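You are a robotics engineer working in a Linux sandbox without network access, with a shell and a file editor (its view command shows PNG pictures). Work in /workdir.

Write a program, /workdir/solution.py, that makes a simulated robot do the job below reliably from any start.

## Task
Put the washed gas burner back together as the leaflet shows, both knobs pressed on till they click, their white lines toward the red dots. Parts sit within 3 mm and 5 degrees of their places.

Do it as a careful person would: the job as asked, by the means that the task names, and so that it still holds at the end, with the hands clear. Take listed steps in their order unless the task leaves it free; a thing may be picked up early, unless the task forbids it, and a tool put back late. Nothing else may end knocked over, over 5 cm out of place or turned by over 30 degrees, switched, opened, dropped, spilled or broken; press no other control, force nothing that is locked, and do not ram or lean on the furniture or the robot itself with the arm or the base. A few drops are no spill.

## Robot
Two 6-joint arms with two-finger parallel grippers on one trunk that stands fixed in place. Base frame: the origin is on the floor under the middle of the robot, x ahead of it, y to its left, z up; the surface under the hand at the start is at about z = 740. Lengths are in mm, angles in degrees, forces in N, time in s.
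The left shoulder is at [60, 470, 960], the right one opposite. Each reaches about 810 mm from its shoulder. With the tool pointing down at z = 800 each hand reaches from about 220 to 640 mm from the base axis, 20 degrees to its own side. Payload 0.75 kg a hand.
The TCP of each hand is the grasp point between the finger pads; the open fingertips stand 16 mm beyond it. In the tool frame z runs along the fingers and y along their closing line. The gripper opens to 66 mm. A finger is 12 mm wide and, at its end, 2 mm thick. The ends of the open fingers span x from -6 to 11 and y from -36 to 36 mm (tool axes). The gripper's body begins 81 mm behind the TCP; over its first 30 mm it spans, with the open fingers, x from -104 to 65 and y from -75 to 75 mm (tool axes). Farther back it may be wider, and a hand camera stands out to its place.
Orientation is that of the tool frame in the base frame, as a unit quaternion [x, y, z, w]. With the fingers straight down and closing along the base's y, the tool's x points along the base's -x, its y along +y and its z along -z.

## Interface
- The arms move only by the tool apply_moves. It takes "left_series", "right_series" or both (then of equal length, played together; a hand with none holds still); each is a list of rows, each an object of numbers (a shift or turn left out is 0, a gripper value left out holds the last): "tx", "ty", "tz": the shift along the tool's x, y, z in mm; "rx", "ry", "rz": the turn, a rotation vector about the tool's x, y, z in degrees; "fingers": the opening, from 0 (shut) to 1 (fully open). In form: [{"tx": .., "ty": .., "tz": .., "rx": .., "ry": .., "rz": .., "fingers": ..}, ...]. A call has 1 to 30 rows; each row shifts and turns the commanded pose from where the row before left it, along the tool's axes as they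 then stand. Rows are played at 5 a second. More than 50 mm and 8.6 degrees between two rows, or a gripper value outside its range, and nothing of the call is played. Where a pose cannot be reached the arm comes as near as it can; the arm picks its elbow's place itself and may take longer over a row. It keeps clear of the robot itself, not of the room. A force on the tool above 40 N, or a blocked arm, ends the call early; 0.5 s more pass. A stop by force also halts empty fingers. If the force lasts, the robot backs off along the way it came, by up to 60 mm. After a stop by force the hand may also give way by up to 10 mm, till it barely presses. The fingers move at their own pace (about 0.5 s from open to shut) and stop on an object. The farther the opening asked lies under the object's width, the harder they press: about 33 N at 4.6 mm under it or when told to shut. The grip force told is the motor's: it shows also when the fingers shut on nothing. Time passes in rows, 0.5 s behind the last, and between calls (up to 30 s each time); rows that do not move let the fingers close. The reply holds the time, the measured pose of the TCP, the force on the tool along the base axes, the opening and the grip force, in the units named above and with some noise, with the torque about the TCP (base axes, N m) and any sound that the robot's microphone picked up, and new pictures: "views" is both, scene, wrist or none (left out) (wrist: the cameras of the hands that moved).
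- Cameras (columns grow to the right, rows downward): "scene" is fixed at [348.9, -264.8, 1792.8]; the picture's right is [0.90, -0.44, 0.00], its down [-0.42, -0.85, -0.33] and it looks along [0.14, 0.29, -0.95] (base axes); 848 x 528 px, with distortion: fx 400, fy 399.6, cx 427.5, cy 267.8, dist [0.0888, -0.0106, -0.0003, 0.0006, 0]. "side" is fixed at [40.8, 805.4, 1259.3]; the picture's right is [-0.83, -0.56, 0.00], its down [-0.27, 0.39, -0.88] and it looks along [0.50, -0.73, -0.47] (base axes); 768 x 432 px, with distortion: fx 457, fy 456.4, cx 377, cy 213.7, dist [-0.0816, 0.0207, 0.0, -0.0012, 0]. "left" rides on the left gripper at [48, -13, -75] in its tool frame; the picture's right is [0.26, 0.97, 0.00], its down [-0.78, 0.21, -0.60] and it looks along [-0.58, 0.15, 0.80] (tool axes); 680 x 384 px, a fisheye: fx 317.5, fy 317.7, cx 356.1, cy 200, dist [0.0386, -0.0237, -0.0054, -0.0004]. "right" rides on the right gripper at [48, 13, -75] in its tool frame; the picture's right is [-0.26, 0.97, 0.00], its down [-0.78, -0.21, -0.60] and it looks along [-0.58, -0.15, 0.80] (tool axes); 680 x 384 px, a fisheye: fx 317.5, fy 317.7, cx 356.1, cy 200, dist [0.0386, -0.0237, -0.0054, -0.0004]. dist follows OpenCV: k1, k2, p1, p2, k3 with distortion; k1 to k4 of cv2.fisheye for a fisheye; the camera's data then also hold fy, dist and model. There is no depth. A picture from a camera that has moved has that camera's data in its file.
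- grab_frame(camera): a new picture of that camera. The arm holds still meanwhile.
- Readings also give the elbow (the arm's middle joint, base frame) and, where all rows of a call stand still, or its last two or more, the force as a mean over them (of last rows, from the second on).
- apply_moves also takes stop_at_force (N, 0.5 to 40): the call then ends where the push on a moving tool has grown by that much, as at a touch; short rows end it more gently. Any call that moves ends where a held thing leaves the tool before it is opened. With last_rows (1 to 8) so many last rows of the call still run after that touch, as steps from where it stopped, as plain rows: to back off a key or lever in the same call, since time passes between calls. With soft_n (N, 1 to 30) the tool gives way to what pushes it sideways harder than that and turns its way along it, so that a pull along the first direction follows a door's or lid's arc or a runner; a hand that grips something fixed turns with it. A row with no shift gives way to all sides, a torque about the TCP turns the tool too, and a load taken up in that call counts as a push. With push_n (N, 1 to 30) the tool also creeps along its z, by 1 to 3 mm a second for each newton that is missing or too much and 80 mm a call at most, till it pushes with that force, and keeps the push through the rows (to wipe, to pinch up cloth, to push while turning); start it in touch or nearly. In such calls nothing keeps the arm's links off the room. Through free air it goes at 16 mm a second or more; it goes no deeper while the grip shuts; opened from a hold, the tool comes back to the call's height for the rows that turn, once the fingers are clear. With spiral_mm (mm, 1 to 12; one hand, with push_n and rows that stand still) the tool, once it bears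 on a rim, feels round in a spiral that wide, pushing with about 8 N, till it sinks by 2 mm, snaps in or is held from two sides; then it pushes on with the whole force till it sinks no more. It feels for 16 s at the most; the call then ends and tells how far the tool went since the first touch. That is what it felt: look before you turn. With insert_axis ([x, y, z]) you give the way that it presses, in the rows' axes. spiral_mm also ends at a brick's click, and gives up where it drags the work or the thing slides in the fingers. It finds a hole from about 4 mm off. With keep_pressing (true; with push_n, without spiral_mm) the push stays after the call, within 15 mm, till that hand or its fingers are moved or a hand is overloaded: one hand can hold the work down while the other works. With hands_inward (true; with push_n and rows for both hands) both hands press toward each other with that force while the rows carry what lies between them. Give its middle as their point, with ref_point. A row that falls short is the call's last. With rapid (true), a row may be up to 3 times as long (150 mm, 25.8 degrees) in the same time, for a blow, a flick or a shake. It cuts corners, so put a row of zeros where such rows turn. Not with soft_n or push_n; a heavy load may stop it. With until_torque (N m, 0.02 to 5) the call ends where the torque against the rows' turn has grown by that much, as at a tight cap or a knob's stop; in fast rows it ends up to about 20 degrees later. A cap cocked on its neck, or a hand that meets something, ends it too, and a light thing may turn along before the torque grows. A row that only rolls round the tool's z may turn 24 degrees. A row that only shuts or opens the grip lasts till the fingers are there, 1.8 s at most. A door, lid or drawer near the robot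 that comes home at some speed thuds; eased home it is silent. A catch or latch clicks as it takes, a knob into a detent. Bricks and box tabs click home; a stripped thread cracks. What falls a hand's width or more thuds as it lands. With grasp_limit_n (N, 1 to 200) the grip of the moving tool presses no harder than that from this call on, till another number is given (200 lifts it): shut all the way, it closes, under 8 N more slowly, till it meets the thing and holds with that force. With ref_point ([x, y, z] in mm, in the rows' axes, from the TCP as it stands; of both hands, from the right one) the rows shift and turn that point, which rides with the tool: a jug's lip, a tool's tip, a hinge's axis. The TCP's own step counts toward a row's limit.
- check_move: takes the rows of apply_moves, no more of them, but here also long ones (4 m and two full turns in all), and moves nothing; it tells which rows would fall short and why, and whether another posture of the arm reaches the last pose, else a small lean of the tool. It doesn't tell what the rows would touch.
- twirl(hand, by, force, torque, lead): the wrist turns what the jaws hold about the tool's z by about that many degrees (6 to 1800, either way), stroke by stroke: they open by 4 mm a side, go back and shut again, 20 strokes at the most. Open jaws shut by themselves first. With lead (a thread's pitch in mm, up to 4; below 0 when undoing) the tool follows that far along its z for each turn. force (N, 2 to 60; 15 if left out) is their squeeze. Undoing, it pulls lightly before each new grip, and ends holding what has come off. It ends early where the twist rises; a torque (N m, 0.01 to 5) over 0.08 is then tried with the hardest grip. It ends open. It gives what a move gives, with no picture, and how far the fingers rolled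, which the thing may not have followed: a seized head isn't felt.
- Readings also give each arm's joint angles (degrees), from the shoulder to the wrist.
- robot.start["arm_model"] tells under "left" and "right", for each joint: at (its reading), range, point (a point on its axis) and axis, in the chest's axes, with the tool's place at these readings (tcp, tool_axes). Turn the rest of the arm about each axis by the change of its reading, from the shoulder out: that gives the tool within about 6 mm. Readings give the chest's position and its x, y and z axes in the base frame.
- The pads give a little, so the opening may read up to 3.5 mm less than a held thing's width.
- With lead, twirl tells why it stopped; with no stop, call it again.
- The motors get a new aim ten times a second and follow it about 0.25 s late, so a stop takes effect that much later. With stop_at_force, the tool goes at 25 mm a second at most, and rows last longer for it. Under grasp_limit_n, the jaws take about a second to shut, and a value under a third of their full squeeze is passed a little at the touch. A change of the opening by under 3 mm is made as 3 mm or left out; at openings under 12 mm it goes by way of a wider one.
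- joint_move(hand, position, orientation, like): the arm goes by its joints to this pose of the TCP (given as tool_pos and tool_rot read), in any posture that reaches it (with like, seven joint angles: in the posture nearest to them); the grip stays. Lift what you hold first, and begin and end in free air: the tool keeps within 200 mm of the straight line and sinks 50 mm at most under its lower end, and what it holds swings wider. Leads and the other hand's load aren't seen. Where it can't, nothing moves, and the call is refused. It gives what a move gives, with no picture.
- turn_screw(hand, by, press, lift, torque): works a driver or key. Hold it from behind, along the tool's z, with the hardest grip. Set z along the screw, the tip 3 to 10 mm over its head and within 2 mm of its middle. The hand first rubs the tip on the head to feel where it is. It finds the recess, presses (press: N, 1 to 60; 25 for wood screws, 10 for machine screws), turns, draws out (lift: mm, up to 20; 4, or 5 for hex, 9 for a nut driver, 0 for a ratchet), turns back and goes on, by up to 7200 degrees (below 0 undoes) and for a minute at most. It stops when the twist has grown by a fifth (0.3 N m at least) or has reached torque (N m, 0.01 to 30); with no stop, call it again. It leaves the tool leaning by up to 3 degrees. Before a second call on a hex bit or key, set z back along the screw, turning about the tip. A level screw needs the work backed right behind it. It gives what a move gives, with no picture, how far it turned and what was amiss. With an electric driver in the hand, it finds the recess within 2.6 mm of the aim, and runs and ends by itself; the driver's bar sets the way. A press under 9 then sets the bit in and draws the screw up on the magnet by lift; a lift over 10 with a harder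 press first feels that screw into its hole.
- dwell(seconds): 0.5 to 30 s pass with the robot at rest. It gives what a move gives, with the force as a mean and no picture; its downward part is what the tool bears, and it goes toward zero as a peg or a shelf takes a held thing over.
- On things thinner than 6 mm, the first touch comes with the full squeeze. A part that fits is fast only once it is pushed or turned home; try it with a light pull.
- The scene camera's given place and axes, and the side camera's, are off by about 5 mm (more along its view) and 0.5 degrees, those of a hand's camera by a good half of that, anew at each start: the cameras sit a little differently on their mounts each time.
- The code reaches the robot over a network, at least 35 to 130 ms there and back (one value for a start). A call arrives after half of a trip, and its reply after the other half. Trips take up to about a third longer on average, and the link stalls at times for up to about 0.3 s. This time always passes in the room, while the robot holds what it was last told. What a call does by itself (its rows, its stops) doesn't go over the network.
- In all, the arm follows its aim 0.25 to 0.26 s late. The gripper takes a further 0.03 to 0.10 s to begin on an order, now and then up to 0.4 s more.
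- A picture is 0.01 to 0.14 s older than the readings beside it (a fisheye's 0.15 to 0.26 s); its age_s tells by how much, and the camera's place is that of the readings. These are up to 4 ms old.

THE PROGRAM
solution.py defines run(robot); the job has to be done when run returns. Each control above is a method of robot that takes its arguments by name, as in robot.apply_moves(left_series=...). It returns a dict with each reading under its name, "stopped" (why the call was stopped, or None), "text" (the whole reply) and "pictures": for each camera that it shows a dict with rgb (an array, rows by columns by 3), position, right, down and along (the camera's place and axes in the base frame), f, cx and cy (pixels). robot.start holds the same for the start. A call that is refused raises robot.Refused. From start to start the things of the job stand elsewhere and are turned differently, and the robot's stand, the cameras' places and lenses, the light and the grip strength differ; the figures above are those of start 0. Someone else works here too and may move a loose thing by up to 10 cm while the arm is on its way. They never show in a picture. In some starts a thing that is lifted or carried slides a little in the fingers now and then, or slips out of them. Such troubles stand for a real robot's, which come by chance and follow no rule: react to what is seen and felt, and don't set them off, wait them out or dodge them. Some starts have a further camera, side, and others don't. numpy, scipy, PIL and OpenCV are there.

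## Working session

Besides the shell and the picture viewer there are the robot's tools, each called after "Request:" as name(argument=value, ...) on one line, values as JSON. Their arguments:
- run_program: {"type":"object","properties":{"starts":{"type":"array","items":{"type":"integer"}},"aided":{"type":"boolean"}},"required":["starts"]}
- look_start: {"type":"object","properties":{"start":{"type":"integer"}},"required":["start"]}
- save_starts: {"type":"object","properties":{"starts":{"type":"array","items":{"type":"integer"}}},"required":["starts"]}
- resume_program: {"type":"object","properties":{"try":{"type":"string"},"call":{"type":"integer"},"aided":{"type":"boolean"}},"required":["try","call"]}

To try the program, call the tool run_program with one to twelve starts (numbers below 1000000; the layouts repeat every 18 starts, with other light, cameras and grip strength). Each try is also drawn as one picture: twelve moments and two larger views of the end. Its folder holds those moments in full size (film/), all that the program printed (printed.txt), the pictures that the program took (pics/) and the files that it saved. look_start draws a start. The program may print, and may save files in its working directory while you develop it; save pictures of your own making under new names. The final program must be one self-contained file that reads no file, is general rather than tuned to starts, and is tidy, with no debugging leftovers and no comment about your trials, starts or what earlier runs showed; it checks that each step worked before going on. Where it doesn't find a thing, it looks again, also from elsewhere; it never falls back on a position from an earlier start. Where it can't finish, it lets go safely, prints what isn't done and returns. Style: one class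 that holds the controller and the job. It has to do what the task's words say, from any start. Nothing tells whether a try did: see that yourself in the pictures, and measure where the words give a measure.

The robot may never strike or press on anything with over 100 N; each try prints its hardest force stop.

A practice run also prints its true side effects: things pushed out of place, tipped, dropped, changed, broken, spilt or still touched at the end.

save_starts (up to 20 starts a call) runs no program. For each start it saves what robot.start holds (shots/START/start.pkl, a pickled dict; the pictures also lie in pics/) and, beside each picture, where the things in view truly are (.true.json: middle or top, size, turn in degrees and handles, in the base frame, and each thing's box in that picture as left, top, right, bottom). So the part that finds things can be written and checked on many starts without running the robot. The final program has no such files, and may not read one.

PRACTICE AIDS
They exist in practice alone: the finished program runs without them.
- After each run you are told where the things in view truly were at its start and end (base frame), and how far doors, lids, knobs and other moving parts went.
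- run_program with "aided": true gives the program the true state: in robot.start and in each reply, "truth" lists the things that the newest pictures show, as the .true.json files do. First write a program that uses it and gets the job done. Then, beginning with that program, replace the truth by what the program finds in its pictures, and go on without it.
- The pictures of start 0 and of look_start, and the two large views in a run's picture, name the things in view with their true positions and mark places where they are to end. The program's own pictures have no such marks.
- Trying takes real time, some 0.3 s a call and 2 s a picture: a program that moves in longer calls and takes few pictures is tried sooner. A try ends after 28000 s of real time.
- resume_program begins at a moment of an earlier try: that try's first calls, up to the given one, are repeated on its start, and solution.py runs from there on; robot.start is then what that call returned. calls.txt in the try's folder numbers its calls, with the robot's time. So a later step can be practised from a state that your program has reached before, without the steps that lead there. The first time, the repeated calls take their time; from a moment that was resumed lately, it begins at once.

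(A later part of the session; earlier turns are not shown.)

```bash
cd /workdir/dev; for f in build.py tail.py harness.py replay.py hv.py s n c p x resume.py t_fall.py t_plan.py; do echo "#### $f"; cat $f; done
```

```text
#### build.py
import sys,glob,re
mode=sys.argv[1] if len(sys.argv)>1 else 'dev'
parts=[open(f).read().strip('\n') for f in sorted(glob.glob('/workdir/src/[a-e]_*.py'))]
s='\n\n\n'.join(parts)+'\n'
if mode=='final':
    s=''.join(l for l in s.splitlines(True) if not l.rstrip().endswith('#D'))
else:
    s+='\n\n'+open('/workdir/dev/tail.py').read()
    for a in sys.argv[2:]:
        s+='\n'+(open(a).read() if a.endswith('.py') else a)+'\n'
open('/workdir/solution.py','w').write(s)
compile(s,'solution.py','exec'); print(mode,len(s.splitlines()),'lines')
#### tail.py
import pickle, time, traceback, os
np.set_printoptions(precision=2, suppress=True, linewidth=200)
NOTES = open('notes.txt', 'w', buffering=1) if os.path.basename(os.getcwd()) != 'workdir' else None
LIMIT = 2100
class Log:
    def __init__(s): s.f = open('log.pks', 'wb')
    def append(s, x): pickle.dump(x, s.f); s.f.flush()
class Proxy:
    def __init__(s, robot):
        s._t = None; s._r = robot; s.start = robot.start; s.Refused = robot.Refused; s.log = Log(); s.n = 0; s.clock = 0
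        s._keep('start', None, robot.start)
    def _keep(s, name, kw, r):
        r = dict(r)
        r['pictures'] = {c: {k: (cv2.imencode('.png', v)[1] if k == 'rgb' else v) for k, v in p.items()} for c, p in (r.get('pictures') or {}).items()}
        s.log.append((name, kw, r)); s.clock = r.get('clock', s.clock); s.truth = r.get("truth") if r["pictures"] else getattr(s, "_t", None); s._t = s.truth
    def __getattr__(s, name):
        def call(**kw):
            s.n += 1
            if s.clock > LIMIT: raise TimeoutError('dev limit')
            try:
                r = getattr(s._r, name)(**kw)
            except s.Refused as e:
                s.log.append((name, kw, {'refused': str(e)})); say('REFUSED', name, e); raise
            s._keep(name, kw, r)
            ex = [l for l in r['text'].split('\n') if l and not l.split(':')[0].startswith(('left_', 'right_', 'chest', 'clock', 'truth', 'taken', 'stops so far'))]
            if ex: say('   !!', ex)
            return r
        return call
PROXY = None
def say(*a):
    NOTES.write('%4d %5.0f ' % (PROXY.n, PROXY.clock) + ' '.join(('%.2f' % x if isinstance(x, float) else str(x)) for x in a) + '\n')
def checkpoint(job, name):
    d = {k: v for k, v in vars(job).items() if k != 'robot'}; d['pass_tables'] = {}
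    CHECK[name] = (PROXY.n, freeze(d)); say('checkpoint', name)
CHECK = {}
KINDS = dict(BOWL=BOWL, TUBE=TUBE, HEAD=HEAD, RING=RING, CROWN=CROWN, CAP=CAP, PRONG=PRONG, KNOB=KNOB)
def freeze(d):
    import io
    class P(pickle.Pickler):
        def persistent_id(s, o):
            for n, k in KINDS.items():
                if o is k: return n
    f = io.BytesIO(); P(f).dump(d); return f.getvalue()
def thaw(b):
    import io
    class U(pickle.Unpickler):
        def persistent_load(s, n): return KINDS[n]
    return U(io.BytesIO(b)).load()
plain_run = run
main = plain_run
def run(robot):
    global PROXY
    PROXY = Proxy(robot)
    try:
        main(PROXY)
    except Exception:
        say(traceback.format_exc()); print(traceback.format_exc()[-700:])
    finally:
        pickle.dump(CHECK, open('check.pkl', 'wb')); say('cpu', time.process_time())
#### harness.py
LIMIT = 3300
TRUE = dict(knob='gas knob')
ENDS = open('ends.pks', 'wb')
class Test(BurnerJob):
    P = {'drip bowl': 0.15, 'mixer tube': 1, 'burner head': 0.2, 'flame ring': 0.2, 'burner crown': 0.3, 'burner cap': 0.5, 'pan prong': 0.4, 'knob': 0.5}
    FLIP = True
    def _truth(self, part):
        T = [t for t in (PROXY.truth or []) if t['name'] == TRUE.get(part.kind.name, part.kind.name)]
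        m = middle(part.kind, part.pose)
        if T:
            t = min(T, key=lambda t: np.linalg.norm(np.array(t['centre']) - m))
            say('TRUTH', t['centre'], 'tilt', t['tilt'], 'yaw', t['yaw'], 'est', m, float(tilt(part.pose)), part.pose[:3, 2])
    def _measure(self, part, picture):
        q = super()._measure(part, picture)
        if q and part.kind is TUBE:
            pickle.dump((PROXY.n, part.pose, picture.pose, getattr(part, 'flipped', 0), q), ENDS); ENDS.flush()
        return q
    def _locate(self, part):
        fell = part.dropped
        super()._locate(part)
        if fell or part.touched: self._truth(part)
        if part.kind is TUBE and self.FLIP and self.done == 1:
            if not hasattr(part, 'flipped'):
                part.pose = part.pose @ shift(0, 0, 22) @ OVER; part.flipped = 1; part.tested = True; part.touched = True
            picture = self._look_at(part, part.pose, SLANTS[0])
            if picture: self._measure(part, picture)
    def _pick(self, part, move):
        super()._pick(part, move)
        if getattr(part, 'tested', False): return
        part.tested = True
        if RNG.random() < self.P[part.kind.name]:
            arm = move.arm; tool = self._tool(arm)
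            for _ in range(200):
                big = {TUBE.name: 70, CAP.name: 80, KNOB.name: 80, CROWN.name: 60}.get(part.kind.name, 20)
                goal = shift(*RNG.normal(0, 15, 2), RNG.uniform(10, 85)) @ tool @ twist([0, 0, 0, *RNG.uniform(-big, big, 2) * (0.7, 1), 0])
                if strain(self._joints(arm, goal)) < 4 and min(clearance(goal[None], self._obstacles(part), 0, 66)[0], self._headroom(goal[None], 66)[0]) > 15: break
            else: goal = shift(0, 0, 40) @ tool
            self._move(arm, goal)
            say('TESTDROP', part.kind.name, middle(part.kind, part.pose), float(tilt(part.pose)))
            arm.held, part.dropped, part.known, part.flipped = None, True, False, None
            self._play(arm, [], part.hold.width + 16, rest=3)
            part.pose = self._grounded(part.kind, part.pose)
            raise Setback('test drop')
    def _assemble(self):
        ok = True
        for kind, seat in STEPS[self.done:]:
            try:
                if ok or kind in KEYED: self._fit_part(kind, seat)
            except Setback as e:
                say('FAILED', kind.name, e); print('FAILED', kind.name, e); ok = ok and kind in (TUBE, PRONG, KNOB)
                self._clear_away()
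                bad = [p for p in self.parts if p.kind is kind and p.seat is None and p.touched]
                if bad: bad[0].seat = seat
            self.done += 1
            checkpoint(self, self.done - 1)
        if ok: super()._assemble()
RNG = None
def main(robot):
    global RNG
    RNG = np.random.default_rng(int(abs(robot.start['left_tool_pos'][0] * 977 + robot.start['right_tool_pos'][1] * 131)))
    Test(robot).run()
#### replay.py
from lib import *
import lib
def rlog(name):
    L=runlog(name)
    return L
def thawpics(r):
    r=dict(r); r['pictures']={c:{k:(cv2.imdecode(v,cv2.IMREAD_UNCHANGED) if k=='rgb' and v.ndim<3 else v) for k,v in p.items()} for c,p in (r.get('pictures') or {}).items()}
    return r
class Done(Exception): pass
class Mock:
    class Refused(Exception): pass
    def __init__(s,L,n=0,stop=None):
        s.L=L; s.n=n; s.start=thawpics(L[0][2]); s.stop=stop or len(L)-1; s.sent=[]
    def __getattr__(s,name):
        def call(**kw):
            if s.n>=s.stop: raise Done('end of log')
            s.n+=1; n,k,r=s.L[s.n]
            if n!=name: raise Done(f'diverged at {s.n}: {name} vs {n}')
            if 'refused' in r: raise s.Refused(r['refused'])
            return thawpics(r)
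        return call
KINDS = dict(BOWL=BOWL, TUBE=TUBE, HEAD=HEAD, RING=RING, CROWN=CROWN, CAP=CAP, PRONG=PRONG, KNOB=KNOB)
def thaw(b):
    import io
    class U(pickle.Unpickler):
        def persistent_load(s, n): return KINDS[n]
    return U(io.BytesIO(b)).load()
def rundir(name): return f'/workdir/runs/{name}' if os.path.isdir(f'/workdir/runs/{name}') else sorted(glob.glob(f'/workdir/runs/{name}*'))[-1]
def job(name,check=None,stop=None,verbose=True):
    L=runlog(name); M=Mock(L,stop=stop)
    lib.say=(lambda *a: print(M.n,*[('%.2f'%x if isinstance(x,float) else x) for x in a])) if verbose else (lambda *a:None)
    lib.checkpoint=lambda *a:None
    if check is None: return BurnerJob(M),M
    n,b=pickle.load(open(rundir(name)+'/check.pkl','rb'))[check]
    J=BurnerJob.__new__(BurnerJob); J.__dict__.update(thaw(b)); J.robot=M; M.n=n
    return J,M
def commands(L):
    """True commanded joints after each call, from the rows."""
    cmd={h:None for h in SHOULDERS}; out=[]
    rd=lambda r,h: np.array(r[h+'_joint angles'])[[0,1,3,4,5,6]]*JOINT_SIGNS[h]
    for h in cmd: cmd[h]=forward(h,rd(L[0][2],h))
    for i,(n,k,r) in enumerate(L):
        if 'refused' in r: continue
        if n=='joint_move':
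            T=shift(k['position']); T[:3,:3]=Rotation.from_quat(k['orientation']).as_matrix(); cmd[k['hand']]=T
            out.append((i,k['hand'],backward(k['hand'],T)[None],rd(r,k['hand']),r))
        if n=='apply_moves':
            for h in cmd:
                if h+'_series' in k:
                    Q=[backward(h,cmd[h])]
                    for row in k[h+'_series']:
                        cmd[h]=cmd[h]@twist([row.get(a,0) for a in ROW]); Q.append(backward(h,cmd[h]))
                    out.append((i,h,np.array(Q),rd(r,h),r))
    return out
FITS=[]
_fit=lib.fit
def spy(M):
    def f(picture,shape,expected,cov,start=None,others=(),reaches=(5,3,2,1.5),**k):
        r=_fit(picture,shape,expected,cov,start,others,reaches,**k); FITS.append((M.n,picture,shape,expected,r)); return r
    lib.fit=f
def sheet(calls,z=1,crop=None,cols=2,name='f',gamma=0.7,expected=True):
    ims=[]
    for n in calls:
        F=[f for f in FITS if f[0]==n]
        if not F: continue
        im=show(F[0][1],[f[4] for f in F],z,gamma)
        if expected:
            for f in F: overlay(im,f[1],f[2],f[3],z,(255,255,0))
        if crop: im=im[crop[1]*z:crop[3]*z,crop[0]*z:crop[2]*z].copy()
        cv2.putText(im,str(n),(4,14),0,0.5,(255,255,255),1); ims.append(im)
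    save(name,tile(ims,cols))
def resumed(name,stop=None,verbose=True):
    """Job as it stood at the start of a resumed try."""
    import re,base64,zlib
    src=open(rundir(name)+'/solution.py').read(); L=runlog(name)
    m=re.search(r"b64decode\(b'([^']*)'",src)
    if not m:
        J,M=job(name,stop=stop,verbose=verbose); spy(M); return J,M
    n=int(re.search(r'robot.n = (\d+)',src).group(1)); L=[L[0]]*n+L
    M=Mock(L,n,stop)
    lib.say=(lambda *a: print(M.n,*[('%.2f'%x if isinstance(x,float) else x) for x in a])) if verbose else (lambda *a:None)
    lib.checkpoint=lambda *a:None
    J=BurnerJob.__new__(BurnerJob); J.__dict__.update(thaw(zlib.decompress(base64.b64decode(m.group(1))))); J.robot=M; spy(M)
    return J,M
def play(f,*a):
    try: f(*a)
    except (Done,Setback) as e: print('ended:',repr(e))
def replay_body(run,stop=None):
    import re
    J,M=resumed(run,stop)
    src=open(rundir(run)+'/solution.py').read()
    body=src[src.index('job.robot = robot; robot.n'):].split('\n',1)[1]
    import textwrap
    g=dict(vars(lib)); g.update(job=J,robot=M,say=lib.say,checkpoint=lambda *a:None)
    play(exec,textwrap.dedent(body),g)
    return J,M
def fromcheck(run,check,stop,verbose=False):
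    J,M=job(run,check,stop=stop,verbose=verbose); spy(M)
    play(J._assemble)
    return J,M
#### hv.py
from replay import *
def cases(run,names=None,kinds=None):
    L=runlog(run)
    for name,n,b in pickle.load(open(f'/workdir/dev/h_{run}.pkl','rb')):
        if names and name not in names: continue
        d,args,pp=thaw(b)
        part=args[0].held if name=='_measure_held' else args[0]
        if kinds and part.kind not in kinds: continue
        J=BurnerJob.__new__(BurnerJob); J.__dict__.update(d)
        r=thawpics(L[n][2]); cam=list(r['pictures'])[0]; pic=develop(r['pictures'][cam],pp)
        if cam!='scene':
            arm=J.arms[cam=='right']; mask_fingers(pic,J._mount(arm),arm.opening); pic.arm,pic.joints=arm,arm.joints
        yield Record(name=name,n=n,J=J,args=[pic if a is None else a for a in args],part=part,pic=pic,truth=r.get('truth'),L=L)
RUNS=['019_start%d'%s for s in (2,3,7,9,12,13,0,5)]
#### s
#!/bin/bash
# compact summary of a run's notes; optional 2nd arg: extra pattern
for d in /workdir/runs/${1}*; do echo "== $(basename $d)"
grep -E "TESTDROP|TRUTH|FAILED|SETBACK|checkpoint|REFUSED|heard|Error${2:+|$2}" $d/notes.txt | grep -v "test drop" | sed "s/  */ /g; s/, 'stops so far[^']*'//" | cut -c1-140 | awk '{if ($3=="checkpoint") {printf "[cp %s @%s] ", $4, $2} else print}'; echo; done
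#### n
#!/bin/bash
# dev/n RUN [from to]
d=$(ls -d /workdir/runs/${1} /workdir/runs/${1}_* 2>/dev/null | tail -1); grep -v "^ *File\|^    [a-z~^]\| move \|!! \['stops so far[^']*'\]" $d/notes.txt | awk -v a=${2:-0} -v b=${3:-99999} '$1>=a && $1<=b' | sed 's/  */ /g' | cut -c1-170
#### c
#!/bin/bash
# dev/c RUN from to : notes with creeps collapsed, without measure/tray/base lines
/workdir/dev/n "$@" | grep -v " measure \| tray \| base " | awk '{if ($3=="creep") {c++; last=$0} else {if (c) print last " (" c ")"; c=0; print}}'
#### p
#!/bin/bash
# dev/p RUN n1 n2 ... : tile raw pictures of those calls (nearest later grab) into v/f.png; Z=zoom C=cols
cd /workdir/dev; python - "$@" <<'P'
import sys,os
from replay import *
L=runlog(sys.argv[1]); ims=[]; z=float(os.environ.get('Z',1))
for a in sys.argv[2:]:
    n=int(a)
    while not L[n][2].get('pictures'): n+=1
    r=thawpics(L[n][2]); im=list(r['pictures'].values())[0]['rgb']
    im=(255*(im/255.)**0.7).astype(np.uint8); im=cv2.resize(im,(int(680*z),int(384*z)),interpolation=cv2.INTER_CUBIC)
    cv2.putText(im,str(n),(4,14),0,0.5,(255,255,0),1); ims.append(im)
save('f',tile(ims,int(os.environ.get('C',2))))
P
#### x
#!/bin/bash
cd /workdir/dev; { echo "from replay import *"; cat; } > /workdir/dev/_x.py; python _x.py "$@"
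#### resume.py
import sys,pickle,glob,base64,zlib,subprocess
run,name=sys.argv[1],sys.argv[2]
d=sorted(glob.glob(f'/workdir/runs/{run}*'))[-1]
C=pickle.load(open(d+'/check.pkl','rb')); key=int(name) if name.isdigit() else name
n,b=C[key]
body=sys.argv[3] if len(sys.argv)>3 else f'job._assemble(); job._clear_away()'
if body.endswith('.py'): body=open(body).read().replace('\n','\n    ')
code=f'''
def main(robot):
    import base64, zlib
    job = BurnerJob.__new__(BurnerJob)
    job.__dict__.update(thaw(zlib.decompress(base64.b64decode({base64.b64encode(zlib.compress(b))!r}))))
    job.robot = robot; robot.n = {n}
    {body}
'''
open('/tmp/res.py','w').write(code)
subprocess.run(['python','/workdir/dev/build.py','dev','/tmp/res.py'])
print('resume try',d.split('/')[-1],'call',n)
#### t_fall.py
from t_plan import *
import sys
rng=np.random.default_rng(int(sys.argv[2]) if len(sys.argv)>2 else 0)
K=dict(BOWL=BOWL,TUBE=TUBE,HEAD=HEAD,RING=RING,CROWN=CROWN,CAP=CAP,PRONG=PRONG,KNOB=KNOB)
def gname(k,g):
    h=k.holds[g//len(k.spins)]; c=(h.tool@PAD)[:3,3]
    return '%d/%d/%d'%(round(float(tilt(h.tool@turn('x',180)))),h.width,c[2])
import t_plan; t_plan.gname=gname
tables={}
for name in sys.argv[1].split(','):
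  name,n=name.split(':'); k=K[name]
  for rep in range(int(n)):
    i=rng.integers(18); J=world(i); J.pass_tables=tables
    steps=[j for j,(kk,_) in enumerate(STEPS) if kk is k]; step=rng.choice(steps)
    for kk,seat in STEPS[:step]:
        L=[p for p in J.parts if p.kind is kk and p.seat is None]
        if L:
            p=min(L,key=lambda p:p.pose[0,3]); p.seat=seat; p.pose=J.base@seat
    L=[p for p in J.parts if p.kind is k and p.seat is None]
    if not L: continue
    p=min(L,key=lambda p:p.pose[0,3]); O=cKDTree(J._obstacles(p))
    f=rng.integers(len(k.fallen)) if k is not TUBE else int(rng.random()<0.25)
    for _ in range(300):
        T=shift(*middle(k,p.pose)[:2]+rng.normal(0,45,2),0)@turn('z',rng.uniform(0,360))@k.fallen[f][0]
        T=J._grounded(k,T)
        if O.query(apply(T,k.skin.data))[0].min()>3.5 and J._floor(middle(k,T)[None])[0]==744: break
    else: continue
    gap=O.query(apply(T,k.skin.data))[0].min()
    p.pose=T; p.touched=True; t=time.time()
    out=simulate(J,p,STEPS[step][1])
    print(i,name,step,'tilt %.0f'%tilt(T),'at',middle(k,T)[:2].round(),'axis %.0f'%np.degrees(np.arctan2(T[1,2],T[0,2])),'gap %.0f'%gap,out,'%.0fs'%(time.time()-t),flush=True)
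#### t_plan.py
from lib import *
import sys
class R: pass
def world(i):
    r=R(); r.start=load(i); J=BurnerJob(r); B,TH=true_things(truth(i)); J.state[24:]=*B[:3,3],heading(B)
    s=r.start['pictures']['scene']; J._find_fixtures(develop(s,camera_pose(s)))
    tr=[t for t in truth(i) if 'tray' in t['name']]
    if len(tr)==2: J.trays=[shift(*t['centre'][:2],740)@turn('z',t['yaw']+90) for t in tr]
    J.parts=[Record(kind=k,pose=T,home=T,seat=None,dropped=False,touched=False,known=True,clicked=False,line_seen=True,spurned=np.zeros((2,k.grasps[...,0,0].size))) for k,T in TH]
    return J
def gname(k,g):
    h=k.holds[g//len(k.spins)]; c=(h.tool@PAD)[:3,3]
    return '%d'%round(float(tilt(h.tool@turn('x',180))))+(('e' if h.width>10 else 'f')+'%d'%round(c[2])+('^' if h.tool[2,0]>0.05 else '') if k is PRONG else '')
def simulate(J,part,seat):
    k=part.kind; txt=''
    for n in range(9):
        try: m=J._plan(part,seat)
        except Setback as e:
            txt+='FAIL'; part.pose=J.base@seat; break
        if n==0: txt+='(%.1f)'%m.cost
        act=m.act.__name__
        if act in('_put','_set_down'):
            m.arm.held=None; part.pose=m.pose
            if act=='_put': break
            txt+='_'
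        else:
            arm=m.arm
            for a in J.arms: a.held=None
            arm.held=part; part.grasp=m.grasp; part.grip=np.linalg.inv(k.grasps.reshape(-1,4,4)[m.grasp])
            txt+=('>' if act=='_pass' else '')+arm.name[0].upper()+gname(k,m.grasp)
    for a in J.arms: a.held=None
    part.seat=seat
    return txt
if __name__=='__main__':
  tables={}
  for i in map(int,sys.argv[1:]) if len(sys.argv)>1 else range(18):
    J=world(i); J.pass_tables=tables; out=[]; t=time.time()
    for k,seat in STEPS:
        if not [p for p in J.parts if p.kind is k and p.seat is None]: continue
        out.append(k.name.split()[-1][:2]+simulate(J,J._choose(k,seat),seat))
    print(i,'%.0fs'%(time.time()-t),' '.join(out),flush=True)
```

```bash
cd /workdir; ls runs; du -sh runs; df -h . | tail -1; ls runs/020_start15* | head -30; cat dev/common.py
```

```text
002_start0
003_start13
003_start3
004_start7
005_start0
006_start0
007_start0
008_start0
009_start0
010_start0
011_start0
012_start0
013_start0
014_start0
015_start0
015_start12
015_start2
015_start5
015_start7
015_start9
016_start0
017_start0
017_start5
018_start0
018_start1
018_start2
018_start3
018_start4
018_start5
019_start0
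019_start12
019_start13
019_start2
019_start3
019_start5
019_start7
019_start9
020_start1
020_start10
020_start11
020_start13
020_start14
020_start15
020_start16
020_start4
020_start6
020_start8
3.6G	runs
/dev/vda        252G  5.2G   76G   7% /
calls.txt
check.pkl
ends.pks
film
film.png
log.pks
notes.txt
pics
printed.txt
solution.py
import pickle, json, numpy as np, cv2
from PIL import Image
def load(i): return pickle.load(open(f'/workdir/shots/{i}/start.pkl','rb'))
def truth(i,cam='scene'): return json.load(open(f'/workdir/shots/{i}/pics/000_{cam}.true.json'))['things']
def save(name,img): Image.fromarray(np.ascontiguousarray(img).astype(np.uint8)).save(f'/workdir/v/{name}.png')
def tile(ims,cols):
    h=max(i.shape[0] for i in ims); w=max(i.shape[1] for i in ims)
    rows=(len(ims)+cols-1)//cols
    out=np.zeros((rows*h,cols*w,3),np.uint8)
    for k,i in enumerate(ims):
        if i.ndim==2: i=np.dstack([i]*3)
        out[k//cols*h:k//cols*h+i.shape[0],k%cols*w:k%cols*w+i.shape[1]]=i
    return out
def runlog(name):
    import glob
    d=sorted(glob.glob(f'/workdir/runs/{name}')or glob.glob(f'/workdir/runs/{name}*'))[-1]
    import os
    if os.path.exists(d+'/log.pkl'): return pickle.load(open(d+'/log.pkl','rb'))
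    f=open(d+'/log.pks','rb'); L=[]
    try:
        while True: L.append(pickle.load(f))
    except (EOFError,pickle.UnpicklingError): return L
def pics(L):
    out=[]
    for i,(n,k,r) in enumerate(L):
        for c,p in (r.get('pictures') or {}).items(): out.append((i,c,p))
    return out
def camT(p):
    R=np.array([p['right'],p['down'],p['along']],float).T
    u,_,v=np.linalg.svd(R); T=np.eye(4); T[:3,:3]=u@v; T[:3,3]=p['position']; return T
def proj_c(p,X):
    X=np.asarray(X,float); d=p['dist']
    x,y,z=X[...,0],X[...,1],X[...,2]
    if p['model']=='fisheye':
        r=np.hypot(x,y)+1e-9; t=np.arctan2(r,z); t2=t*t
        s=t*(1+t2*(d[0]+t2*(d[1]+t2*(d[2]+t2*d[3]))))/r
        u,v=x*s,y*s
    else:
        x=x/z;y=y/z;r2=x*x+y*y; k=1+r2*(d[0]+r2*(d[1]+r2*d[4]))
        u=x*k+2*d[2]*x*y+d[3]*(r2+2*x*x); v=y*k+d[2]*(r2+2*y*y)+2*d[3]*x*y
    return np.stack([p['cx']+p['f']*u,p['cy']+p['fy']*v],-1)
def proj(p,X,T=None):
    if T is None: T=camT(p)
    return proj_c(p,(np.asarray(X,float)-T[:3,3])@T[:3,:3])
def rays_c(p,uv):
    uv=np.asarray(uv,float); d=p['dist']
    a=np.stack([(uv[...,0]-p['cx'])/p['f'],(uv[...,1]-p['cy'])/p['fy']],-1)
    rd=np.linalg.norm(a,axis=-1)+1e-9; t=rd.copy()
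    for _ in range(20):
        t2=t*t; t=rd/(1+t2*(d[0]+t2*(d[1]+t2*(d[2]+t2*d[3]))))
    return np.concatenate([a*(np.sin(t)/rd)[...,None],np.cos(t)[...,None]],-1)
def rect(p,O,ex,ey,nx,ny,T=None):
    g=np.asarray(O,float)+np.arange(nx)[None,:,None]*np.asarray(ex,float)+np.arange(ny)[:,None,None]*np.asarray(ey,float)
    uv=proj(p,g,T).astype(np.float32)
    return cv2.remap(p['rgb'],uv[...,0],uv[...,1],cv2.INTER_CUBIC)
```

```bash
cd /workdir; for s in 15 11 13; do d=runs/020_start$s; echo "=== $s"; grep -E "TESTDROP|TRUTH|FAILED|SETBACK|checkpoint|MOVE|sought" $d/notes.txt | grep -v "test drop" | sed "s/  */ /g" | awk '/checkpoint 6/{f=1} f' | cut -c1-150 | head -90; done
```

```text
=== 15
 442 781 checkpoint 6
 444 800 MOVE pan prong _pick right 5.13 168 38.00 q [ 49.18 37.11 68.2 -21.81 77.89 96.1 ]
 474 838 TESTDROP pan prong [ 517.66 -158.38 851.38] 14.21
 478 849 sought pan prong True 0.82 [ 613.99 -284.74 748.33] [ 0.04 -1. 0. ]
 481 864 sought pan prong True 0.93 [ 570.18 -273.89 789.36] [0. 0.04 1. ]
 481 864 sought pan prong False 0.68 [ 568.97 -274.2 789.95] [-0. 0.04 1. ]
 486 911 sought pan prong True 0.81 [ 543.59 -147.38 748.1 ] [ 0.56 -0.83 0.01]
 488 920 sought pan prong True 0.97 [ 569.1 -275.33 789.55] [-0.01 0.04 1. ]
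 488 920 TRUTH [565.0, -270.0, 790.0] tilt 2 yaw -90.00 est [ 569.1 -275.33 789.55] 2.31 [-0.01 0.04 1. ]
 488 920 MOVE pan prong _pick right 12.54 44 0.00 q [ 12.43 15.9 104.89 21.91 39.7 -39.3 ]
 517 956 MOVE pan prong _pass left 12.38 142 120.00 q [ 33.42 -15.26 115.06 -0.29 79.61 3.4 ]
 542 1002 MOVE pan prong _pass right 7.88 154 44.00 q [-33.06 -15.48 115.99 0.03 78.98 -3.3 ]
 569 1046 MOVE pan prong _put right 3.48 154 44.00 q [ 53.57 12.7 82.3 11.79 46.9 108.5 ]
 592 1073 checkpoint 7
 594 1080 MOVE pan prong _pick right 0.45 5 10.00 q [ 15.07 6.41 117.62 21.49 35.51 -37.6 ]
 629 1115 TESTDROP pan prong [ 521.54 -268.52 834.17] 6.36
 632 1120 sought pan prong True 0.92 [ 508.98 -240.71 747.98] [-0.93 0.36 0.03]
 634 1129 sought pan prong True 0.95 [ 508.04 -239.72 747.89] [-0.93 0.36 0.04]
 634 1129 TRUTH [506.0, -237.0, 749.0] tilt 90 yaw -112.00 est [ 508.04 -239.72 747.89] 87.43 [-0.93 0.36 0.04]
 634 1129 MOVE pan prong _pick right 20.65 308 90.00 q [ 29.56 12.27 119.22 -7.41 25.92 19.2 ]
 649 1158 MOVE pan prong _pass left 12.30 147 120.00 q [ 33.16 -14.99 115.61 -0.23 79.6 3.2 ]
 673 1206 MOVE pan prong _pass right 8.19 48 35.00 q [-33.45 -14.75 115.61 0.14 79.67 -3.3 ]
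 700 1250 MOVE pan prong _put right 3.71 48 35.00 q [ 42.78 17.51 69.23 38.49 65.92 106. ]
 722 1276 checkpoint 8
 725 1287 sought pan prong False 0.68 [ 543.59 -147.38 748.1 ] [ 0.56 -0.83 0.01]
 732 1331 sought pan prong True 0.86 [529.55 97.01 814.08] [ 0.97 0.25 -0. ]
 735 1346 sought pan prong False 0.68 [529.55 97.01 814.08] [ 0.97 0.25 -0. ]
 738 1361 sought pan prong False 0.68 [529.55 97.01 814.08] [ 0.97 0.25 -0. ]
 741 1376 sought pan prong False 0.68 [529.55 97.01 814.08] [ 0.97 0.25 -0. ]
 747 1419 sought pan prong False 0.68 [529.55 97.01 814.08] [ 0.97 0.25 -0. ]
 749 1429 sought pan prong True 0.69 [650.35 70.93 744.17] [ 0.19 -0.98 -0. ]
 752 1445 sought pan prong False 0.68 [650.35 70.93 744.17] [ 0.19 -0.98 -0. ]
 757 1470 sought pan prong False 0.68 [650.35 70.93 744.17] [ 0.19 -0.98 -0. ]
 761 1489 sought pan prong True 0.68 [441.57 73.62 813.06] [0.59 0.79 0.17]
 764 1502 sought pan prong False 0.68 [441.57 73.62 813.06] [0.59 0.79 0.17]
 767 1517 sought pan prong False 0.68 [441.57 73.62 813.06] [0.59 0.79 0.17]
 769 1526 sought pan prong False 0.68 [441.57 73.62 813.06] [0.59 0.79 0.17]
 771 1537 sought pan prong False 0.68 [441.57 73.62 813.06] [0.59 0.79 0.17]
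 773 1546 sought pan prong False 0.68 [441.57 73.62 813.06] [0.59 0.79 0.17]
 775 1557 sought pan prong False 0.68 [441.57 73.62 813.06] [0.59 0.79 0.17]
 777 1568 sought pan prong False 0.68 [441.57 73.62 813.06] [0.59 0.79 0.17]
 779 1577 sought pan prong False 0.68 [441.57 73.62 813.06] [0.59 0.79 0.17]
 781 1586 sought pan prong False 0.68 [441.57 73.62 813.06] [0.59 0.79 0.17]
 783 1598 sought pan prong True 0.76 [405.55 22.52 855.76] [-0. 0.04 1. ]
 789 1622 sought pan prong False 0.68 [405.55 22.52 855.76] [-0. 0.04 1. ]
 794 1644 sought pan prong True 0.87 [405.52 22. 855.8 ] [-0.01 0.04 1. ]
 796 1651 sought pan prong True 0.80 [523.31 96.43 814.08] [ 0.97 0.25 -0. ]
 798 1661 sought pan prong False 0.68 [523.31 96.43 814.08] [ 0.97 0.25 -0. ]
 804 1684 sought pan prong False 0.68 [523.31 96.43 814.08] [ 0.97 0.25 -0. ]
 806 1694 sought pan prong True 0.90 [525.43 -10.86 855.64] [-0. 0.05 1. ]
 808 1702 sought pan prong False 0.68 [525.43 -10.86 855.64] [-0. 0.05 1. ]
 810 1710 sought pan prong False 0.68 [525.43 -10.86 855.64] [-0. 0.05 1. ]
 812 1721 sought pan prong True 0.97 [524.33 -9.62 855.65] [0. 0.05 1. ]
 814 1732 sought pan prong False 0.68 [524.33 -9.62 855.65] [0. 0.05 1. ]
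 816 1741 sought pan prong True 0.75 [ 546.48 -148.55 748.23] [ 0.56 -0.83 0. ]
 818 1753 sought pan prong True 0.88 [ 628.87 -159.62 748.11] [-1. -0.02 -0. ]
 820 1767 sought pan prong True 1.00 [ 571.84 -148.07 789.7 ] [-0. 0.04 1. ]
 824 1779 sought pan prong False 0.68 [ 571.44 -173.51 789.24] [-0.02 0.03 1. ]
 826 1792 sought pan prong False 0.68 [ 571.44 -173.51 789.24] [-0.02 0.03 1. ]
 828 1800 sought pan prong False 0.68 [ 571.44 -173.51 789.24] [-0.02 0.03 1. ]
 830 1809 sought pan prong False 0.68 [ 571.44 -173.51 789.24] [-0.02 0.03 1. ]
 830 1809 SETBACK the pan prong is nowhere to be seen
 832 1818 sought pan prong True 0.71 [ 511.83 -173.1 752.37] [-0.53 0.85 -0.07]
 834 1830 sought pan prong True 0.74 [ 637.89 -159.76 744.14] [-0.08 -1. -0. ]
 841 1877 sought pan prong True 0.77 [529.66 97.68 814.06] [ 0.97 0.26 -0. ]
 844 1892 sought pan prong True 0.79 [434.57 131.21 814.09] [-0.05 1. -0. ]
 847 1907 sought pan prong False 0.68 [434.57 131.21 814.09] [-0.05 1. -0. ]
 852 1929 sought pan prong False 0.68 [434.57 131.21 814.09] [-0.05 1. -0. ]
 858 1967 sought pan prong True 0.80 [530.65 97.7 814.09] [ 0.97 0.26 -0. ]
 861 1982 sought pan prong True 0.89 [516.66 -21.42 817.92] [-0.65 -0.73 -0.18]
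 864 1998 sought pan prong False 0.68 [516.66 -21.42 817.92] [-0.65 -0.73 -0.18]
 869 2019 sought pan prong False 0.68 [516.66 -21.42 817.92] [-0.65 -0.73 -0.18]
 873 2038 sought pan prong True 0.81 [416.58 128.86 831.82] [ 0.43 -0.83 -0.36]
 875 2048 sought pan prong True 0.73 [401.69 68.85 858.99] [0.12 0. 0.99]
 877 2060 sought pan prong True 0.71 [447.24 86.07 817.68] [-0.98 0.18 0.12]
 879 2073 sought pan prong False 0.68 [447.24 86.07 817.68] [-0.98 0.18 0.12]
 881 2086 sought pan prong False 0.68 [447.24 86.07 817.68] [-0.98 0.18 0.12]
 883 2098 sought pan prong False 0.68 [447.24 86.07 817.68] [-0.98 0.18 0.12]
 885 2107 sought pan prong False 0.68 [447.24 86.07 817.68] [-0.98 0.18 0.12]
 887 2118 sought pan prong False 0.68 [447.24 86.07 817.68] [-0.98 0.18 0.12]
 889 2128 sought pan prong False 0.68 [447.24 86.07 817.68] [-0.98 0.18 0.12]
 891 2137 sought pan prong False 0.68 [447.24 86.07 817.68] [-0.98 0.18 0.12]
 893 2146 sought pan prong False 0.68 [447.24 86.07 817.68] [-0.98 0.18 0.12]
 895 2158 sought pan prong True 0.81 [405.6 22.38 855.76] [-0. 0.04 1. ]
 901 2182 sought pan prong True 0.70 [285.84 175.05 785.7 ] [-0. 0.04 1. ]
 907 2204 sought pan prong False 0.68 [285.84 175.05 785.7 ] [-0. 0.04 1. ]
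 909 2213 sought pan prong False 0.68 [285.84 175.05 785.7 ] [-0. 0.04 1. ]
 915 2236 sought pan prong False 0.68 [285.84 175.05 785.7 ] [-0. 0.04 1. ]
 917 2245 sought pan prong True 0.88 [523.66 -13.36 855.67] [-0. 0.04 1. ]
 919 2254 sought pan prong False 0.68 [523.66 -13.36 855.67] [-0. 0.04 1. ]
=== 11
 584 942 checkpoint 6
 586 957 MOVE pan prong _pick right 7.64 156 56.00 q [ 24.39 29.15 83.02 6.6 43.63 -22.4 ]
 612 984 MOVE pan prong _put right 5.04 156 56.00 q [ 38.48 45.79 83.77 -83.41 38.49 106.2 ]
 634 1008 checkpoint 7
 636 1015 MOVE pan prong _pick right 1.20 7 28.00 q [ 12.86 21.43 95.73 14.19 41.01 -39.2 ]
 670 1047 MOVE pan prong _put right 0.74 7 28.00 q [ 9.53 47.03 65.41 25.11 63.19 -87.2 ]
 704 1082 MOVE pan prong _put right 0.56 7 28.00 q [46.63 45.65 56.8 -3.49 45.79 -0.2 ]
 777 1148 checkpoint 8
 779 1153 MOVE pan prong _pick right 17.57 61 35.00 q [ 10.74 32.15 77.89 13.38 48.18 -39.5 ]
 804 1184 TESTDROP pan prong [ 654.86 -266.9 901.96] 6.96
 807 1191 sought pan prong True 0.81 [ 758.86 -158.67 744.71] [-0.02 -1. -0. ]
 813 1230 sought pan prong False 0.68 [ 758.86 -158.67 744.71] [-0.02 -1. -0. ]
 815 1240 sought pan prong True 0.92 [518.33 59.42 862.29] [ 0.05 -0.04 1. ]
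 817 1247 sought pan prong True 0.85 [644.37 147.69 814.6 ] [ 0.98 -0.21 0.01]
 819 1258 sought pan prong False 0.68 [644.37 147.69 814.6 ] [ 0.98 -0.21 0.01]
 824 1295 sought pan prong False 0.68 [644.37 147.69 814.6 ] [ 0.98 -0.21 0.01]
 826 1306 sought pan prong True 0.88 [518.75 64.74 861.59] [0.04 0. 1. ]
 828 1314 sought pan prong True 0.85 [524.19 -42.4 818.51] [ 0.72 -0.69 0.04]
 830 1325 sought pan prong False 0.68 [524.19 -42.4 818.51] [ 0.72 -0.69 0.04]
 832 1336 sought pan prong False 0.68 [524.19 -42.4 818.51] [ 0.72 -0.69 0.04]
 834 1344 sought pan prong False 0.68 [524.19 -42.4 818.51] [ 0.72 -0.69 0.04]
 836 1353 sought pan prong False 0.68 [524.19 -42.4 818.51] [ 0.72 -0.69 0.04]
 838 1364 sought pan prong False 0.68 [524.19 -42.4 818.51] [ 0.72 -0.69 0.04]
 840 1374 sought pan prong False 0.68 [524.19 -42.4 818.51] [ 0.72 -0.69 0.04]
 842 1383 sought pan prong False 0.68 [524.19 -42.4 818.51] [ 0.72 -0.69 0.04]
 844 1394 sought pan prong False 0.68 [524.19 -42.4 818.51] [ 0.72 -0.69 0.04]
 846 1403 sought pan prong False 0.68 [524.19 -42.4 818.51] [ 0.72 -0.69 0.04]
 846 1403 sought knob True 0.93 [566.89 446.28 756.08] [0. 0. 1.]
 848 1415 sought pan prong False 0.68 [524.19 -42.4 818.51] [ 0.72 -0.69 0.04]
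 848 1415 sought knob False 0.68 [566.51 447.37 755.91] [ 0. -0. 1.]
 850 1432 sought pan prong False 0.68 [524.19 -42.4 818.51] [ 0.72 -0.69 0.04]
 852 1444 sought pan prong False 0.68 [524.19 -42.4 818.51] [ 0.72 -0.69 0.04]
 854 1452 sought pan prong True 0.92 [519.74 41.39 861.53] [0.04 0.01 1. ]
 856 1460 sought pan prong True 0.82 [647.33 149.89 814.51] [ 0.99 -0.12 0.01]
 862 1480 sought pan prong True 0.95 [263.19 17.78 785.95] [0.01 0.04 1. ]
 864 1489 sought pan prong True 0.86 [207.91 151.87 786.03] [0.01 0.04 1. ]
 866 1499 sought pan prong True 0.82 [616.1 -10.62 862.21] [0.03 0.06 1. ]
 872 1522 sought pan prong False 0.68 [616.1 -10.62 862.21] [0.03 0.06 1. ]
 878 1546 sought pan prong True 0.80 [635.92 1.36 859.7 ] [0.02 0.06 1. ]
 886 1573 sought pan prong False 0.68 [631.3 6.23 859.1 ] [0.02 0.07 1. ]
 891 1596 sought pan prong True 0.81 [ 257.52 -117.12 797.3 ] [0.03 0.2 0.98]
 893 1605 sought pan prong False 0.68 [ 257.52 -117.12 797.3 ] [0.03 0.2 0.98]
 895 1615 sought pan prong False 0.68 [ 257.52 -117.12 797.3 ] [0.03 0.2 0.98]
 897 1624 sought pan prong False 0.68 [ 257.52 -117.12 797.3 ] [0.03 0.2 0.98]
 899 1634 sought pan prong False 0.68 [ 257.52 -117.12 797.3 ] [0.03 0.2 0.98]
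 901 1643 sought pan prong False 0.68 [ 257.52 -117.12 797.3 ] [0.03 0.2 0.98]
 903 1651 sought pan prong False 0.68 [ 257.52 -117.12 797.3 ] [0.03 0.2 0.98]
 903 1651 SETBACK the pan prong is nowhere to be seen
 905 1663 sought pan prong False 0.68 [ 257.52 -117.12 797.3 ] [0.03 0.2 0.98]
 912 1712 sought pan prong True 0.71 [529.87 96.7 861.38] [-0.02 0.08 1. ]
 915 1727 sought pan prong True 0.93 [659.39 9.07 814.6 ] [-0.03 1. -0.01]
 917 1737 sought pan prong False 0.68 [659.39 9.07 814.6 ] [-0.03 1. -0.01]
 919 1748 sought pan prong True 0.92 [519.14 58.78 861.54] [0.04 0. 1. ]
 921 1755 sought pan prong True 0.78 [525.11 -42.2 818.69] [ 0.74 -0.68 0.02]
 928 1795 sought pan prong False 0.68 [525.11 -42.2 818.69] [ 0.74 -0.68 0.02]
 930 1805 sought pan prong False 0.68 [525.11 -42.2 818.69] [ 0.74 -0.68 0.02]
 933 1820 sought pan prong False 0.68 [525.11 -42.2 818.69] [ 0.74 -0.68 0.02]
 935 1831 sought pan prong False 0.68 [525.11 -42.2 818.69] [ 0.74 -0.68 0.02]
 937 1843 sought pan prong False 0.68 [525.11 -42.2 818.69] [ 0.74 -0.68 0.02]
 939 1852 sought pan prong False 0.68 [525.11 -42.2 818.69] [ 0.74 -0.68 0.02]
 941 1862 sought pan prong False 0.68 [525.11 -42.2 818.69] [ 0.74 -0.68 0.02]
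 943 1870 sought pan prong False 0.68 [525.11 -42.2 818.69] [ 0.74 -0.68 0.02]
 945 1879 sought pan prong False 0.68 [525.11 -42.2 818.69] [ 0.74 -0.68 0.02]
 947 1890 sought pan prong False 0.68 [525.11 -42.2 818.69] [ 0.74 -0.68 0.02]
 949 1898 sought pan prong False 0.68 [525.11 -42.2 818.69] [ 0.74 -0.68 0.02]
 951 1906 sought pan prong False 0.68 [525.11 -42.2 818.69] [ 0.74 -0.68 0.02]
 951 1906 sought knob False 0.68 [566.51 447.37 755.91] [ 0. -0. 1.]
 953 1922 sought pan prong False 0.68 [525.11 -42.2 818.69] [ 0.74 -0.68 0.02]
 955 1934 sought pan prong False 0.68 [525.11 -42.2 818.69] [ 0.74 -0.68 0.02]
 957 1942 sought pan prong True 0.92 [519.26 38.03 861.58] [0.05 0. 1. ]
 959 1950 sought pan prong True 0.74 [615.85 110.56 814.39] [-1. -0.07 0. ]
 965 1971 sought pan prong True 0.92 [262.09 21.2 786.02] [0.01 0.04 1. ]
 971 1993 sought pan prong True 0.79 [253.79 125.92 744.46] [ 1. 0.06 -0. ]
 977 2017 sought pan prong True 0.80 [615.38 -10.5 862. ] [0.03 0.06 1. ]
 983 2039 sought pan prong False 0.68 [615.38 -10.5 862. ] [0.03 0.06 1. ]
 989 2062 sought pan prong True 0.82 [ 740.6 -160.67 750.13] [ 0.02 -1. -0.04]
 991 2072 sought pan prong False 0.68 [ 740.6 -160.67 750.13] [ 0.02 -1. -0.04]
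 993 2081 sought pan prong False 0.68 [ 740.6 -160.67 750.13] [ 0.02 -1. -0.04]
 995 2089 sought pan prong False 0.68 [ 740.6 -160.67 750.13] [ 0.02 -1. -0.04]
 997 2101 sought pan prong False 0.68 [ 740.6 -160.67 750.13] [ 0.02 -1. -0.04]
 999 2109 sought pan prong False 0.68 [ 740.6 -160.67 750.13] [ 0.02 -1. -0.04]
1001 2117 sought pan prong False 0.68 [ 740.6 -160.67 750.13] [ 0.02 -1. -0.04]
1001 2117 SETBACK the pan prong is nowhere to be seen
1006 2154 sought pan prong False 0.68 [ 740.6 -160.67 750.13] [ 0.02 -1. -0.04]
1008 2161 sought pan prong False 0.68 [ 740.6 -160.67 750.13] [ 0.02 -1. -0.04]
1010 2170 sought pan prong False 0.68 [ 740.6 -160.67 750.13] [ 0.02 -1. -0.04]
1016 2212 sought pan prong True 0.68 [618.5 171.72 814.29] [ 1. 0.01 -0.01]
1019 2228 sought pan prong False 0.68 [618.5 171.72 814.29] [ 1. 0.01 -0.01]
1022 2245 sought pan prong True 0.70 [665.14 175.28 824.59] [ 0.99 0.01 -0.1 ]
1024 2256 sought pan prong False 0.68 [665.14 175.28 824.59] [ 0.99 0.01 -0.1 ]
=== 13
 500 801 checkpoint 6
 502 817 MOVE pan prong _pick right 5.02 168 38.00 q [ 13.4 7.83 115.85 19.1 34.32 -39.4 ]
 533 851 TESTDROP pan prong [ 497.79 -282.86 842.76] 11.67
 537 861 sought pan prong True 0.92 [ 608.11 -376.77 748.14] [-0.11 -0.99 -0.01]
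 539 872 sought pan prong True 0.84 [ 554.15 -259.45 752.57] [0.99 0.04 0.11]
 548 927 sought pan prong True 0.84 [ 553.57 -257.25 748.25] [ 1. 0.1 -0. ]
 548 927 TRUTH [558.0, -258.0, 749.0] tilt 90 yaw -85.00 est [ 553.57 -257.25 748.25] 90.14 [ 1. 0.1 -0. ]
 548 927 SETBACK no grasp takes the pan prong to its place
 550 941 TRUTH [558.0, -258.0, 749.0] tilt 90 yaw -85.00 est [ 554.49 -257.5 748.37] 90.14 [ 1. 0.1 -0. ]
 550 941 SETBACK no grasp takes the pan prong to its place
 552 943 TRUTH [558.0, -258.0, 749.0] tilt 90 yaw -85.00 est [ 554.36 -257.69 748.42] 90.17 [ 1. 0.09 -0. ]
 552 943 SETBACK no grasp takes the pan prong to its place
 554 946 TRUTH [558.0, -258.0, 749.0] tilt 90 yaw -85.00 est [ 554.66 -257.83 748.52] 90.21 [ 1. 0.09 -0. ]
 554 946 SETBACK no grasp takes the pan prong to its place
 556 948 TRUTH [558.0, -258.0, 749.0] tilt 90 yaw -85.00 est [ 554.57 -257.86 748.51] 90.22 [ 1. 0.1 -0. ]
 556 948 SETBACK no grasp takes the pan prong to its place
 558 950 TRUTH [558.0, -258.0, 749.0] tilt 90 yaw -85.00 est [ 554.59 -257.81 748.65] 90.24 [ 1. 0.1 -0. ]
 558 950 SETBACK no grasp takes the pan prong to its place
 560 952 TRUTH [558.0, -258.0, 749.0] tilt 90 yaw -85.00 est [ 554.37 -257.9 748.66] 90.28 [ 1. 0.09 -0. ]
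 560 952 SETBACK no grasp takes the pan prong to its place
 562 954 TRUTH [558.0, -258.0, 749.0] tilt 90 yaw -85.00 est [ 554.48 -257.87 748.63] 90.35 [ 1. 0.09 -0.01]
 562 954 SETBACK no grasp takes the pan prong to its place
 564 956 TRUTH [558.0, -258.0, 749.0] tilt 90 yaw -85.00 est [ 554.5 -257.8 748.62] 90.42 [ 1. 0.09 -0.01]
 564 956 SETBACK no grasp takes the pan prong to its place
 564 956 FAILED pan prong no grasp takes the pan prong to its place
 567 968 checkpoint 7
 569 974 MOVE pan prong _pick right 0.09 4 0.00 q [ -3.43 7.26 116.7 26.79 39.91 -60.8 ]
 605 1007 MOVE pan prong _put right 0.01 4 0.00 q [ 8.02 32.23 89.11 -2.99 58.09 -79.5 ]
 626 1030 checkpoint 8
 628 1036 MOVE pan prong _pick right 16.01 68 35.00 q [ -2.85 16.2 102.92 24.19 43.61 -56.7 ]
 657 1069 TESTDROP pan prong [ 574.3 -401.92 900.56] 9.81
 660 1075 sought pan prong True 0.89 [ 621.37 -280.77 748.14] [ 0.96 0.28 -0.06]
 663 1092 sought pan prong False 0.68 [ 621.37 -280.77 748.14] [ 0.96 0.28 -0.06]
 670 1139 sought pan prong True 0.68 [ 525.95 -119.58 814.32] [0.99 0.12 0. ]
 673 1153 sought pan prong True 0.75 [400.11 -79.93 821.92] [-0.69 0.72 0.13]
 675 1164 sought pan prong True 0.92 [ 527.12 -402.01 748.26] [-0.56 0.83 -0. ]
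 677 1174 sought pan prong True 0.79 [ 561.29 -363.3 748.34] [-0.61 0.79 0. ]
 681 1190 sought pan prong True 0.75 [ 558.32 -362.21 759.91] [-0.58 0.78 -0.23]
 681 1190 TRUTH [566.0, -365.0, 758.0] tilt 102 yaw -143.00 est [ 558.32 -362.21 759.91] 103.38 [-0.58 0.78 -0.23]
 681 1190 MOVE pan prong _pick right 20.77 287 135.00 q [ 24.46 19.43 108.03 -29.31 37.11 66.6 ]
 696 1219 MOVE pan prong _pass left 10.20 169 44.00 q [ 33.29 -15.21 115.14 0.19 79.87 3. ]
 725 1265 MOVE pan prong _put left 3.44 169 44.00 q [ -47.86 14.89 80.78 -35.8 49.88 -101.3 ]
 749 1292 checkpoint 9
 754 1308 MOVE pan prong _pick right 12.42 45 10.00 q [ 11.37 17.49 101.55 18.7 39.87 -39.7 ]
 783 1335 MOVE pan prong _pass left 12.26 147 120.00 q [ 33.29 -15.36 115.88 0.29 79.26 2.9 ]
 808 1381 MOVE pan prong _pass right 7.88 153 38.00 q [-33.5 -15.27 115.83 0. 79.24 -3.4 ]
 838 1427 MOVE pan prong _put right 2.66 153 38.00 q [ 55.73 10.8 90.38 2.6 18.29 -82. ]
 858 1449 checkpoint 10
 864 1473 sought knob False 0.68 [428.33 347.73 755.1 ] [ 0. -0. 1.]
 864 1473 MOVE knob _pick left 3.38 190 28.00 q [-31.78 22.63 102.87 3.81 71.97 6.6 ]
 878 1491 MOVE knob _put left 2.20 190 28.00 q [ -44.03 12.66 136.56 56.98 28.52 -116.8 ]
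 907 1520 checkpoint 11
 910 1529 MOVE knob _pick left 1.10 119 0.00 q [ -6.55 23.22 101.83 -19.57 62.1 -56.7 ]
 925 1547 TESTDROP knob [431.02 335.99 820.54] 36.44
 928 1551 sought knob False 0.68 [431.02 335.99 763.29] [0.36 0.47 0.8 ]
 934 1579 sought knob True 0.94 [345.31 218.13 755.74] [0. 0. 1.]
 936 1587 sought knob True 0.92 [345.43 218.18 755.42] [-0. 0. 1.]
 936 1587 TRUTH [352.0, 218.0, 756.0] tilt 0 yaw 6.00 est [345.43 218.18 755.42] 0.04 [-0. 0. 1.]
 936 1587 MOVE knob _pick left 1.17 112 0.00 q [-43.18 7.09 125.12 1.5 35.42 -4.1 ]
 950 1609 MOVE knob _put left 1.03 112 0.00 q [-41.88 22.41 112.02 0.81 42.81 -17.9 ]
 953 1618 MOVE knob _put left 1.29 112 0.00 q [-59.92 41.87 63.3 1.19 72.72 57.9 ]
 967 1631 SETBACK the white line of the knob is not seen
 967 1631 MOVE knob _put left 5.41 112 0.00 q [-63.53 49.5 48.91 10.49 88.41 51.1 ]
 969 1633 SETBACK the white line of the knob is not seen
 969 1633 MOVE knob _set_down left 4.97 112 0.00 q [-63.57 50.46 47.68 10.88 89.6 51.3 ]
 986 1658 TRUTH [446.0, 251.0, 756.0] tilt 0 yaw 54.00 est [438.25 250.78 755.72] 0.09 [ 0. -0. 1.]
 986 1658 MOVE knob _pick left 1.22 106 0.00 q [-22.77 37.24 76.48 -12.79 78.96 -39.3 ]
1000 1675 MOVE knob _put left 1.60 106 0.00 q [-30.79 30.41 97.99 0.9 49.49 35.2 ]
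1025 1704 checkpoint 12
1046 1750 sought pan prong False 0.68 [529.55 -87.16 859.29] [0. 0. 1.]
1052 1766 sought pan prong False 0.68 [529.55 -87.16 859.29] [0. 0. 1.]
1054 1769 sought pan prong False 0.68 [529.55 -87.16 859.29] [0. 0. 1.]
1056 1772 sought pan prong False 0.68 [529.55 -87.16 859.29] [0. 0. 1.]
1062 1809 sought pan prong True 0.83 [ 554.1 -256.98 753.62] [ 0.99 0.09 -0.07]
1064 1821 sought pan prong True 0.83 [ 552.25 -258.31 752.99] [ 0.99 0.12 -0.03]
1064 1821 TRUTH [558.0, -258.0, 749.0] tilt 90 yaw -85.00 est [ 552.25 -258.31 752.99] 91.96 [ 0.99 0.12 -0.03]
1064 1821 MOVE pan prong _pick right 21.98 273 90.00 q [ 10.85 23.33 100.39 28.21 41.99 -67. ]
1079 1845 MOVE pan prong _pass left 12.82 142 120.00 q [ 33.03 -15.08 115.53 0.02 79.6 2.8 ]
1105 1888 SETBACK the fingers did not close on the pan prong
1105 1888 MOVE pan prong _pass left 13.02 147 120.00 q [ 32.9 -15. 115.68 0.1 79.48 2.9 ]
1127 1934 SETBACK the fingers did not close on the pan prong
1127 1934 MOVE pan prong _pass left 13.05 141 120.00 q [ 33.27 -14.99 115.78 -0.12 79.38 2.9 ]
1150 1972 SETBACK the fingers did not close on the pan prong
1150 1972 MOVE pan prong _pass left 13.44 146 120.00 q [ 33.13 -14.85 115.69 0.22 79.56 3.1 ]
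1175 2022 SETBACK the fingers did not close on the pan prong
1175 2022 MOVE pan prong _pass left 13.48 144 180.00 q [ 33.01 -15.09 115.78 -0.19 79.38 3. ]
1197 2060 SETBACK the fingers did not close on the pan prong
1197 2060 MOVE pan prong _pass left 13.64 149 180.00 q [ 33.56 -14.9 115.9 -0.16 79.6 3.5 ]
1219 2104 SETBACK the fingers did not close on the pan prong
1219 2104 MOVE pan prong _pass left 14.68 143 150.00 q [ 33.19 -14.89 115.5 0.09 79.79 3. ]
```

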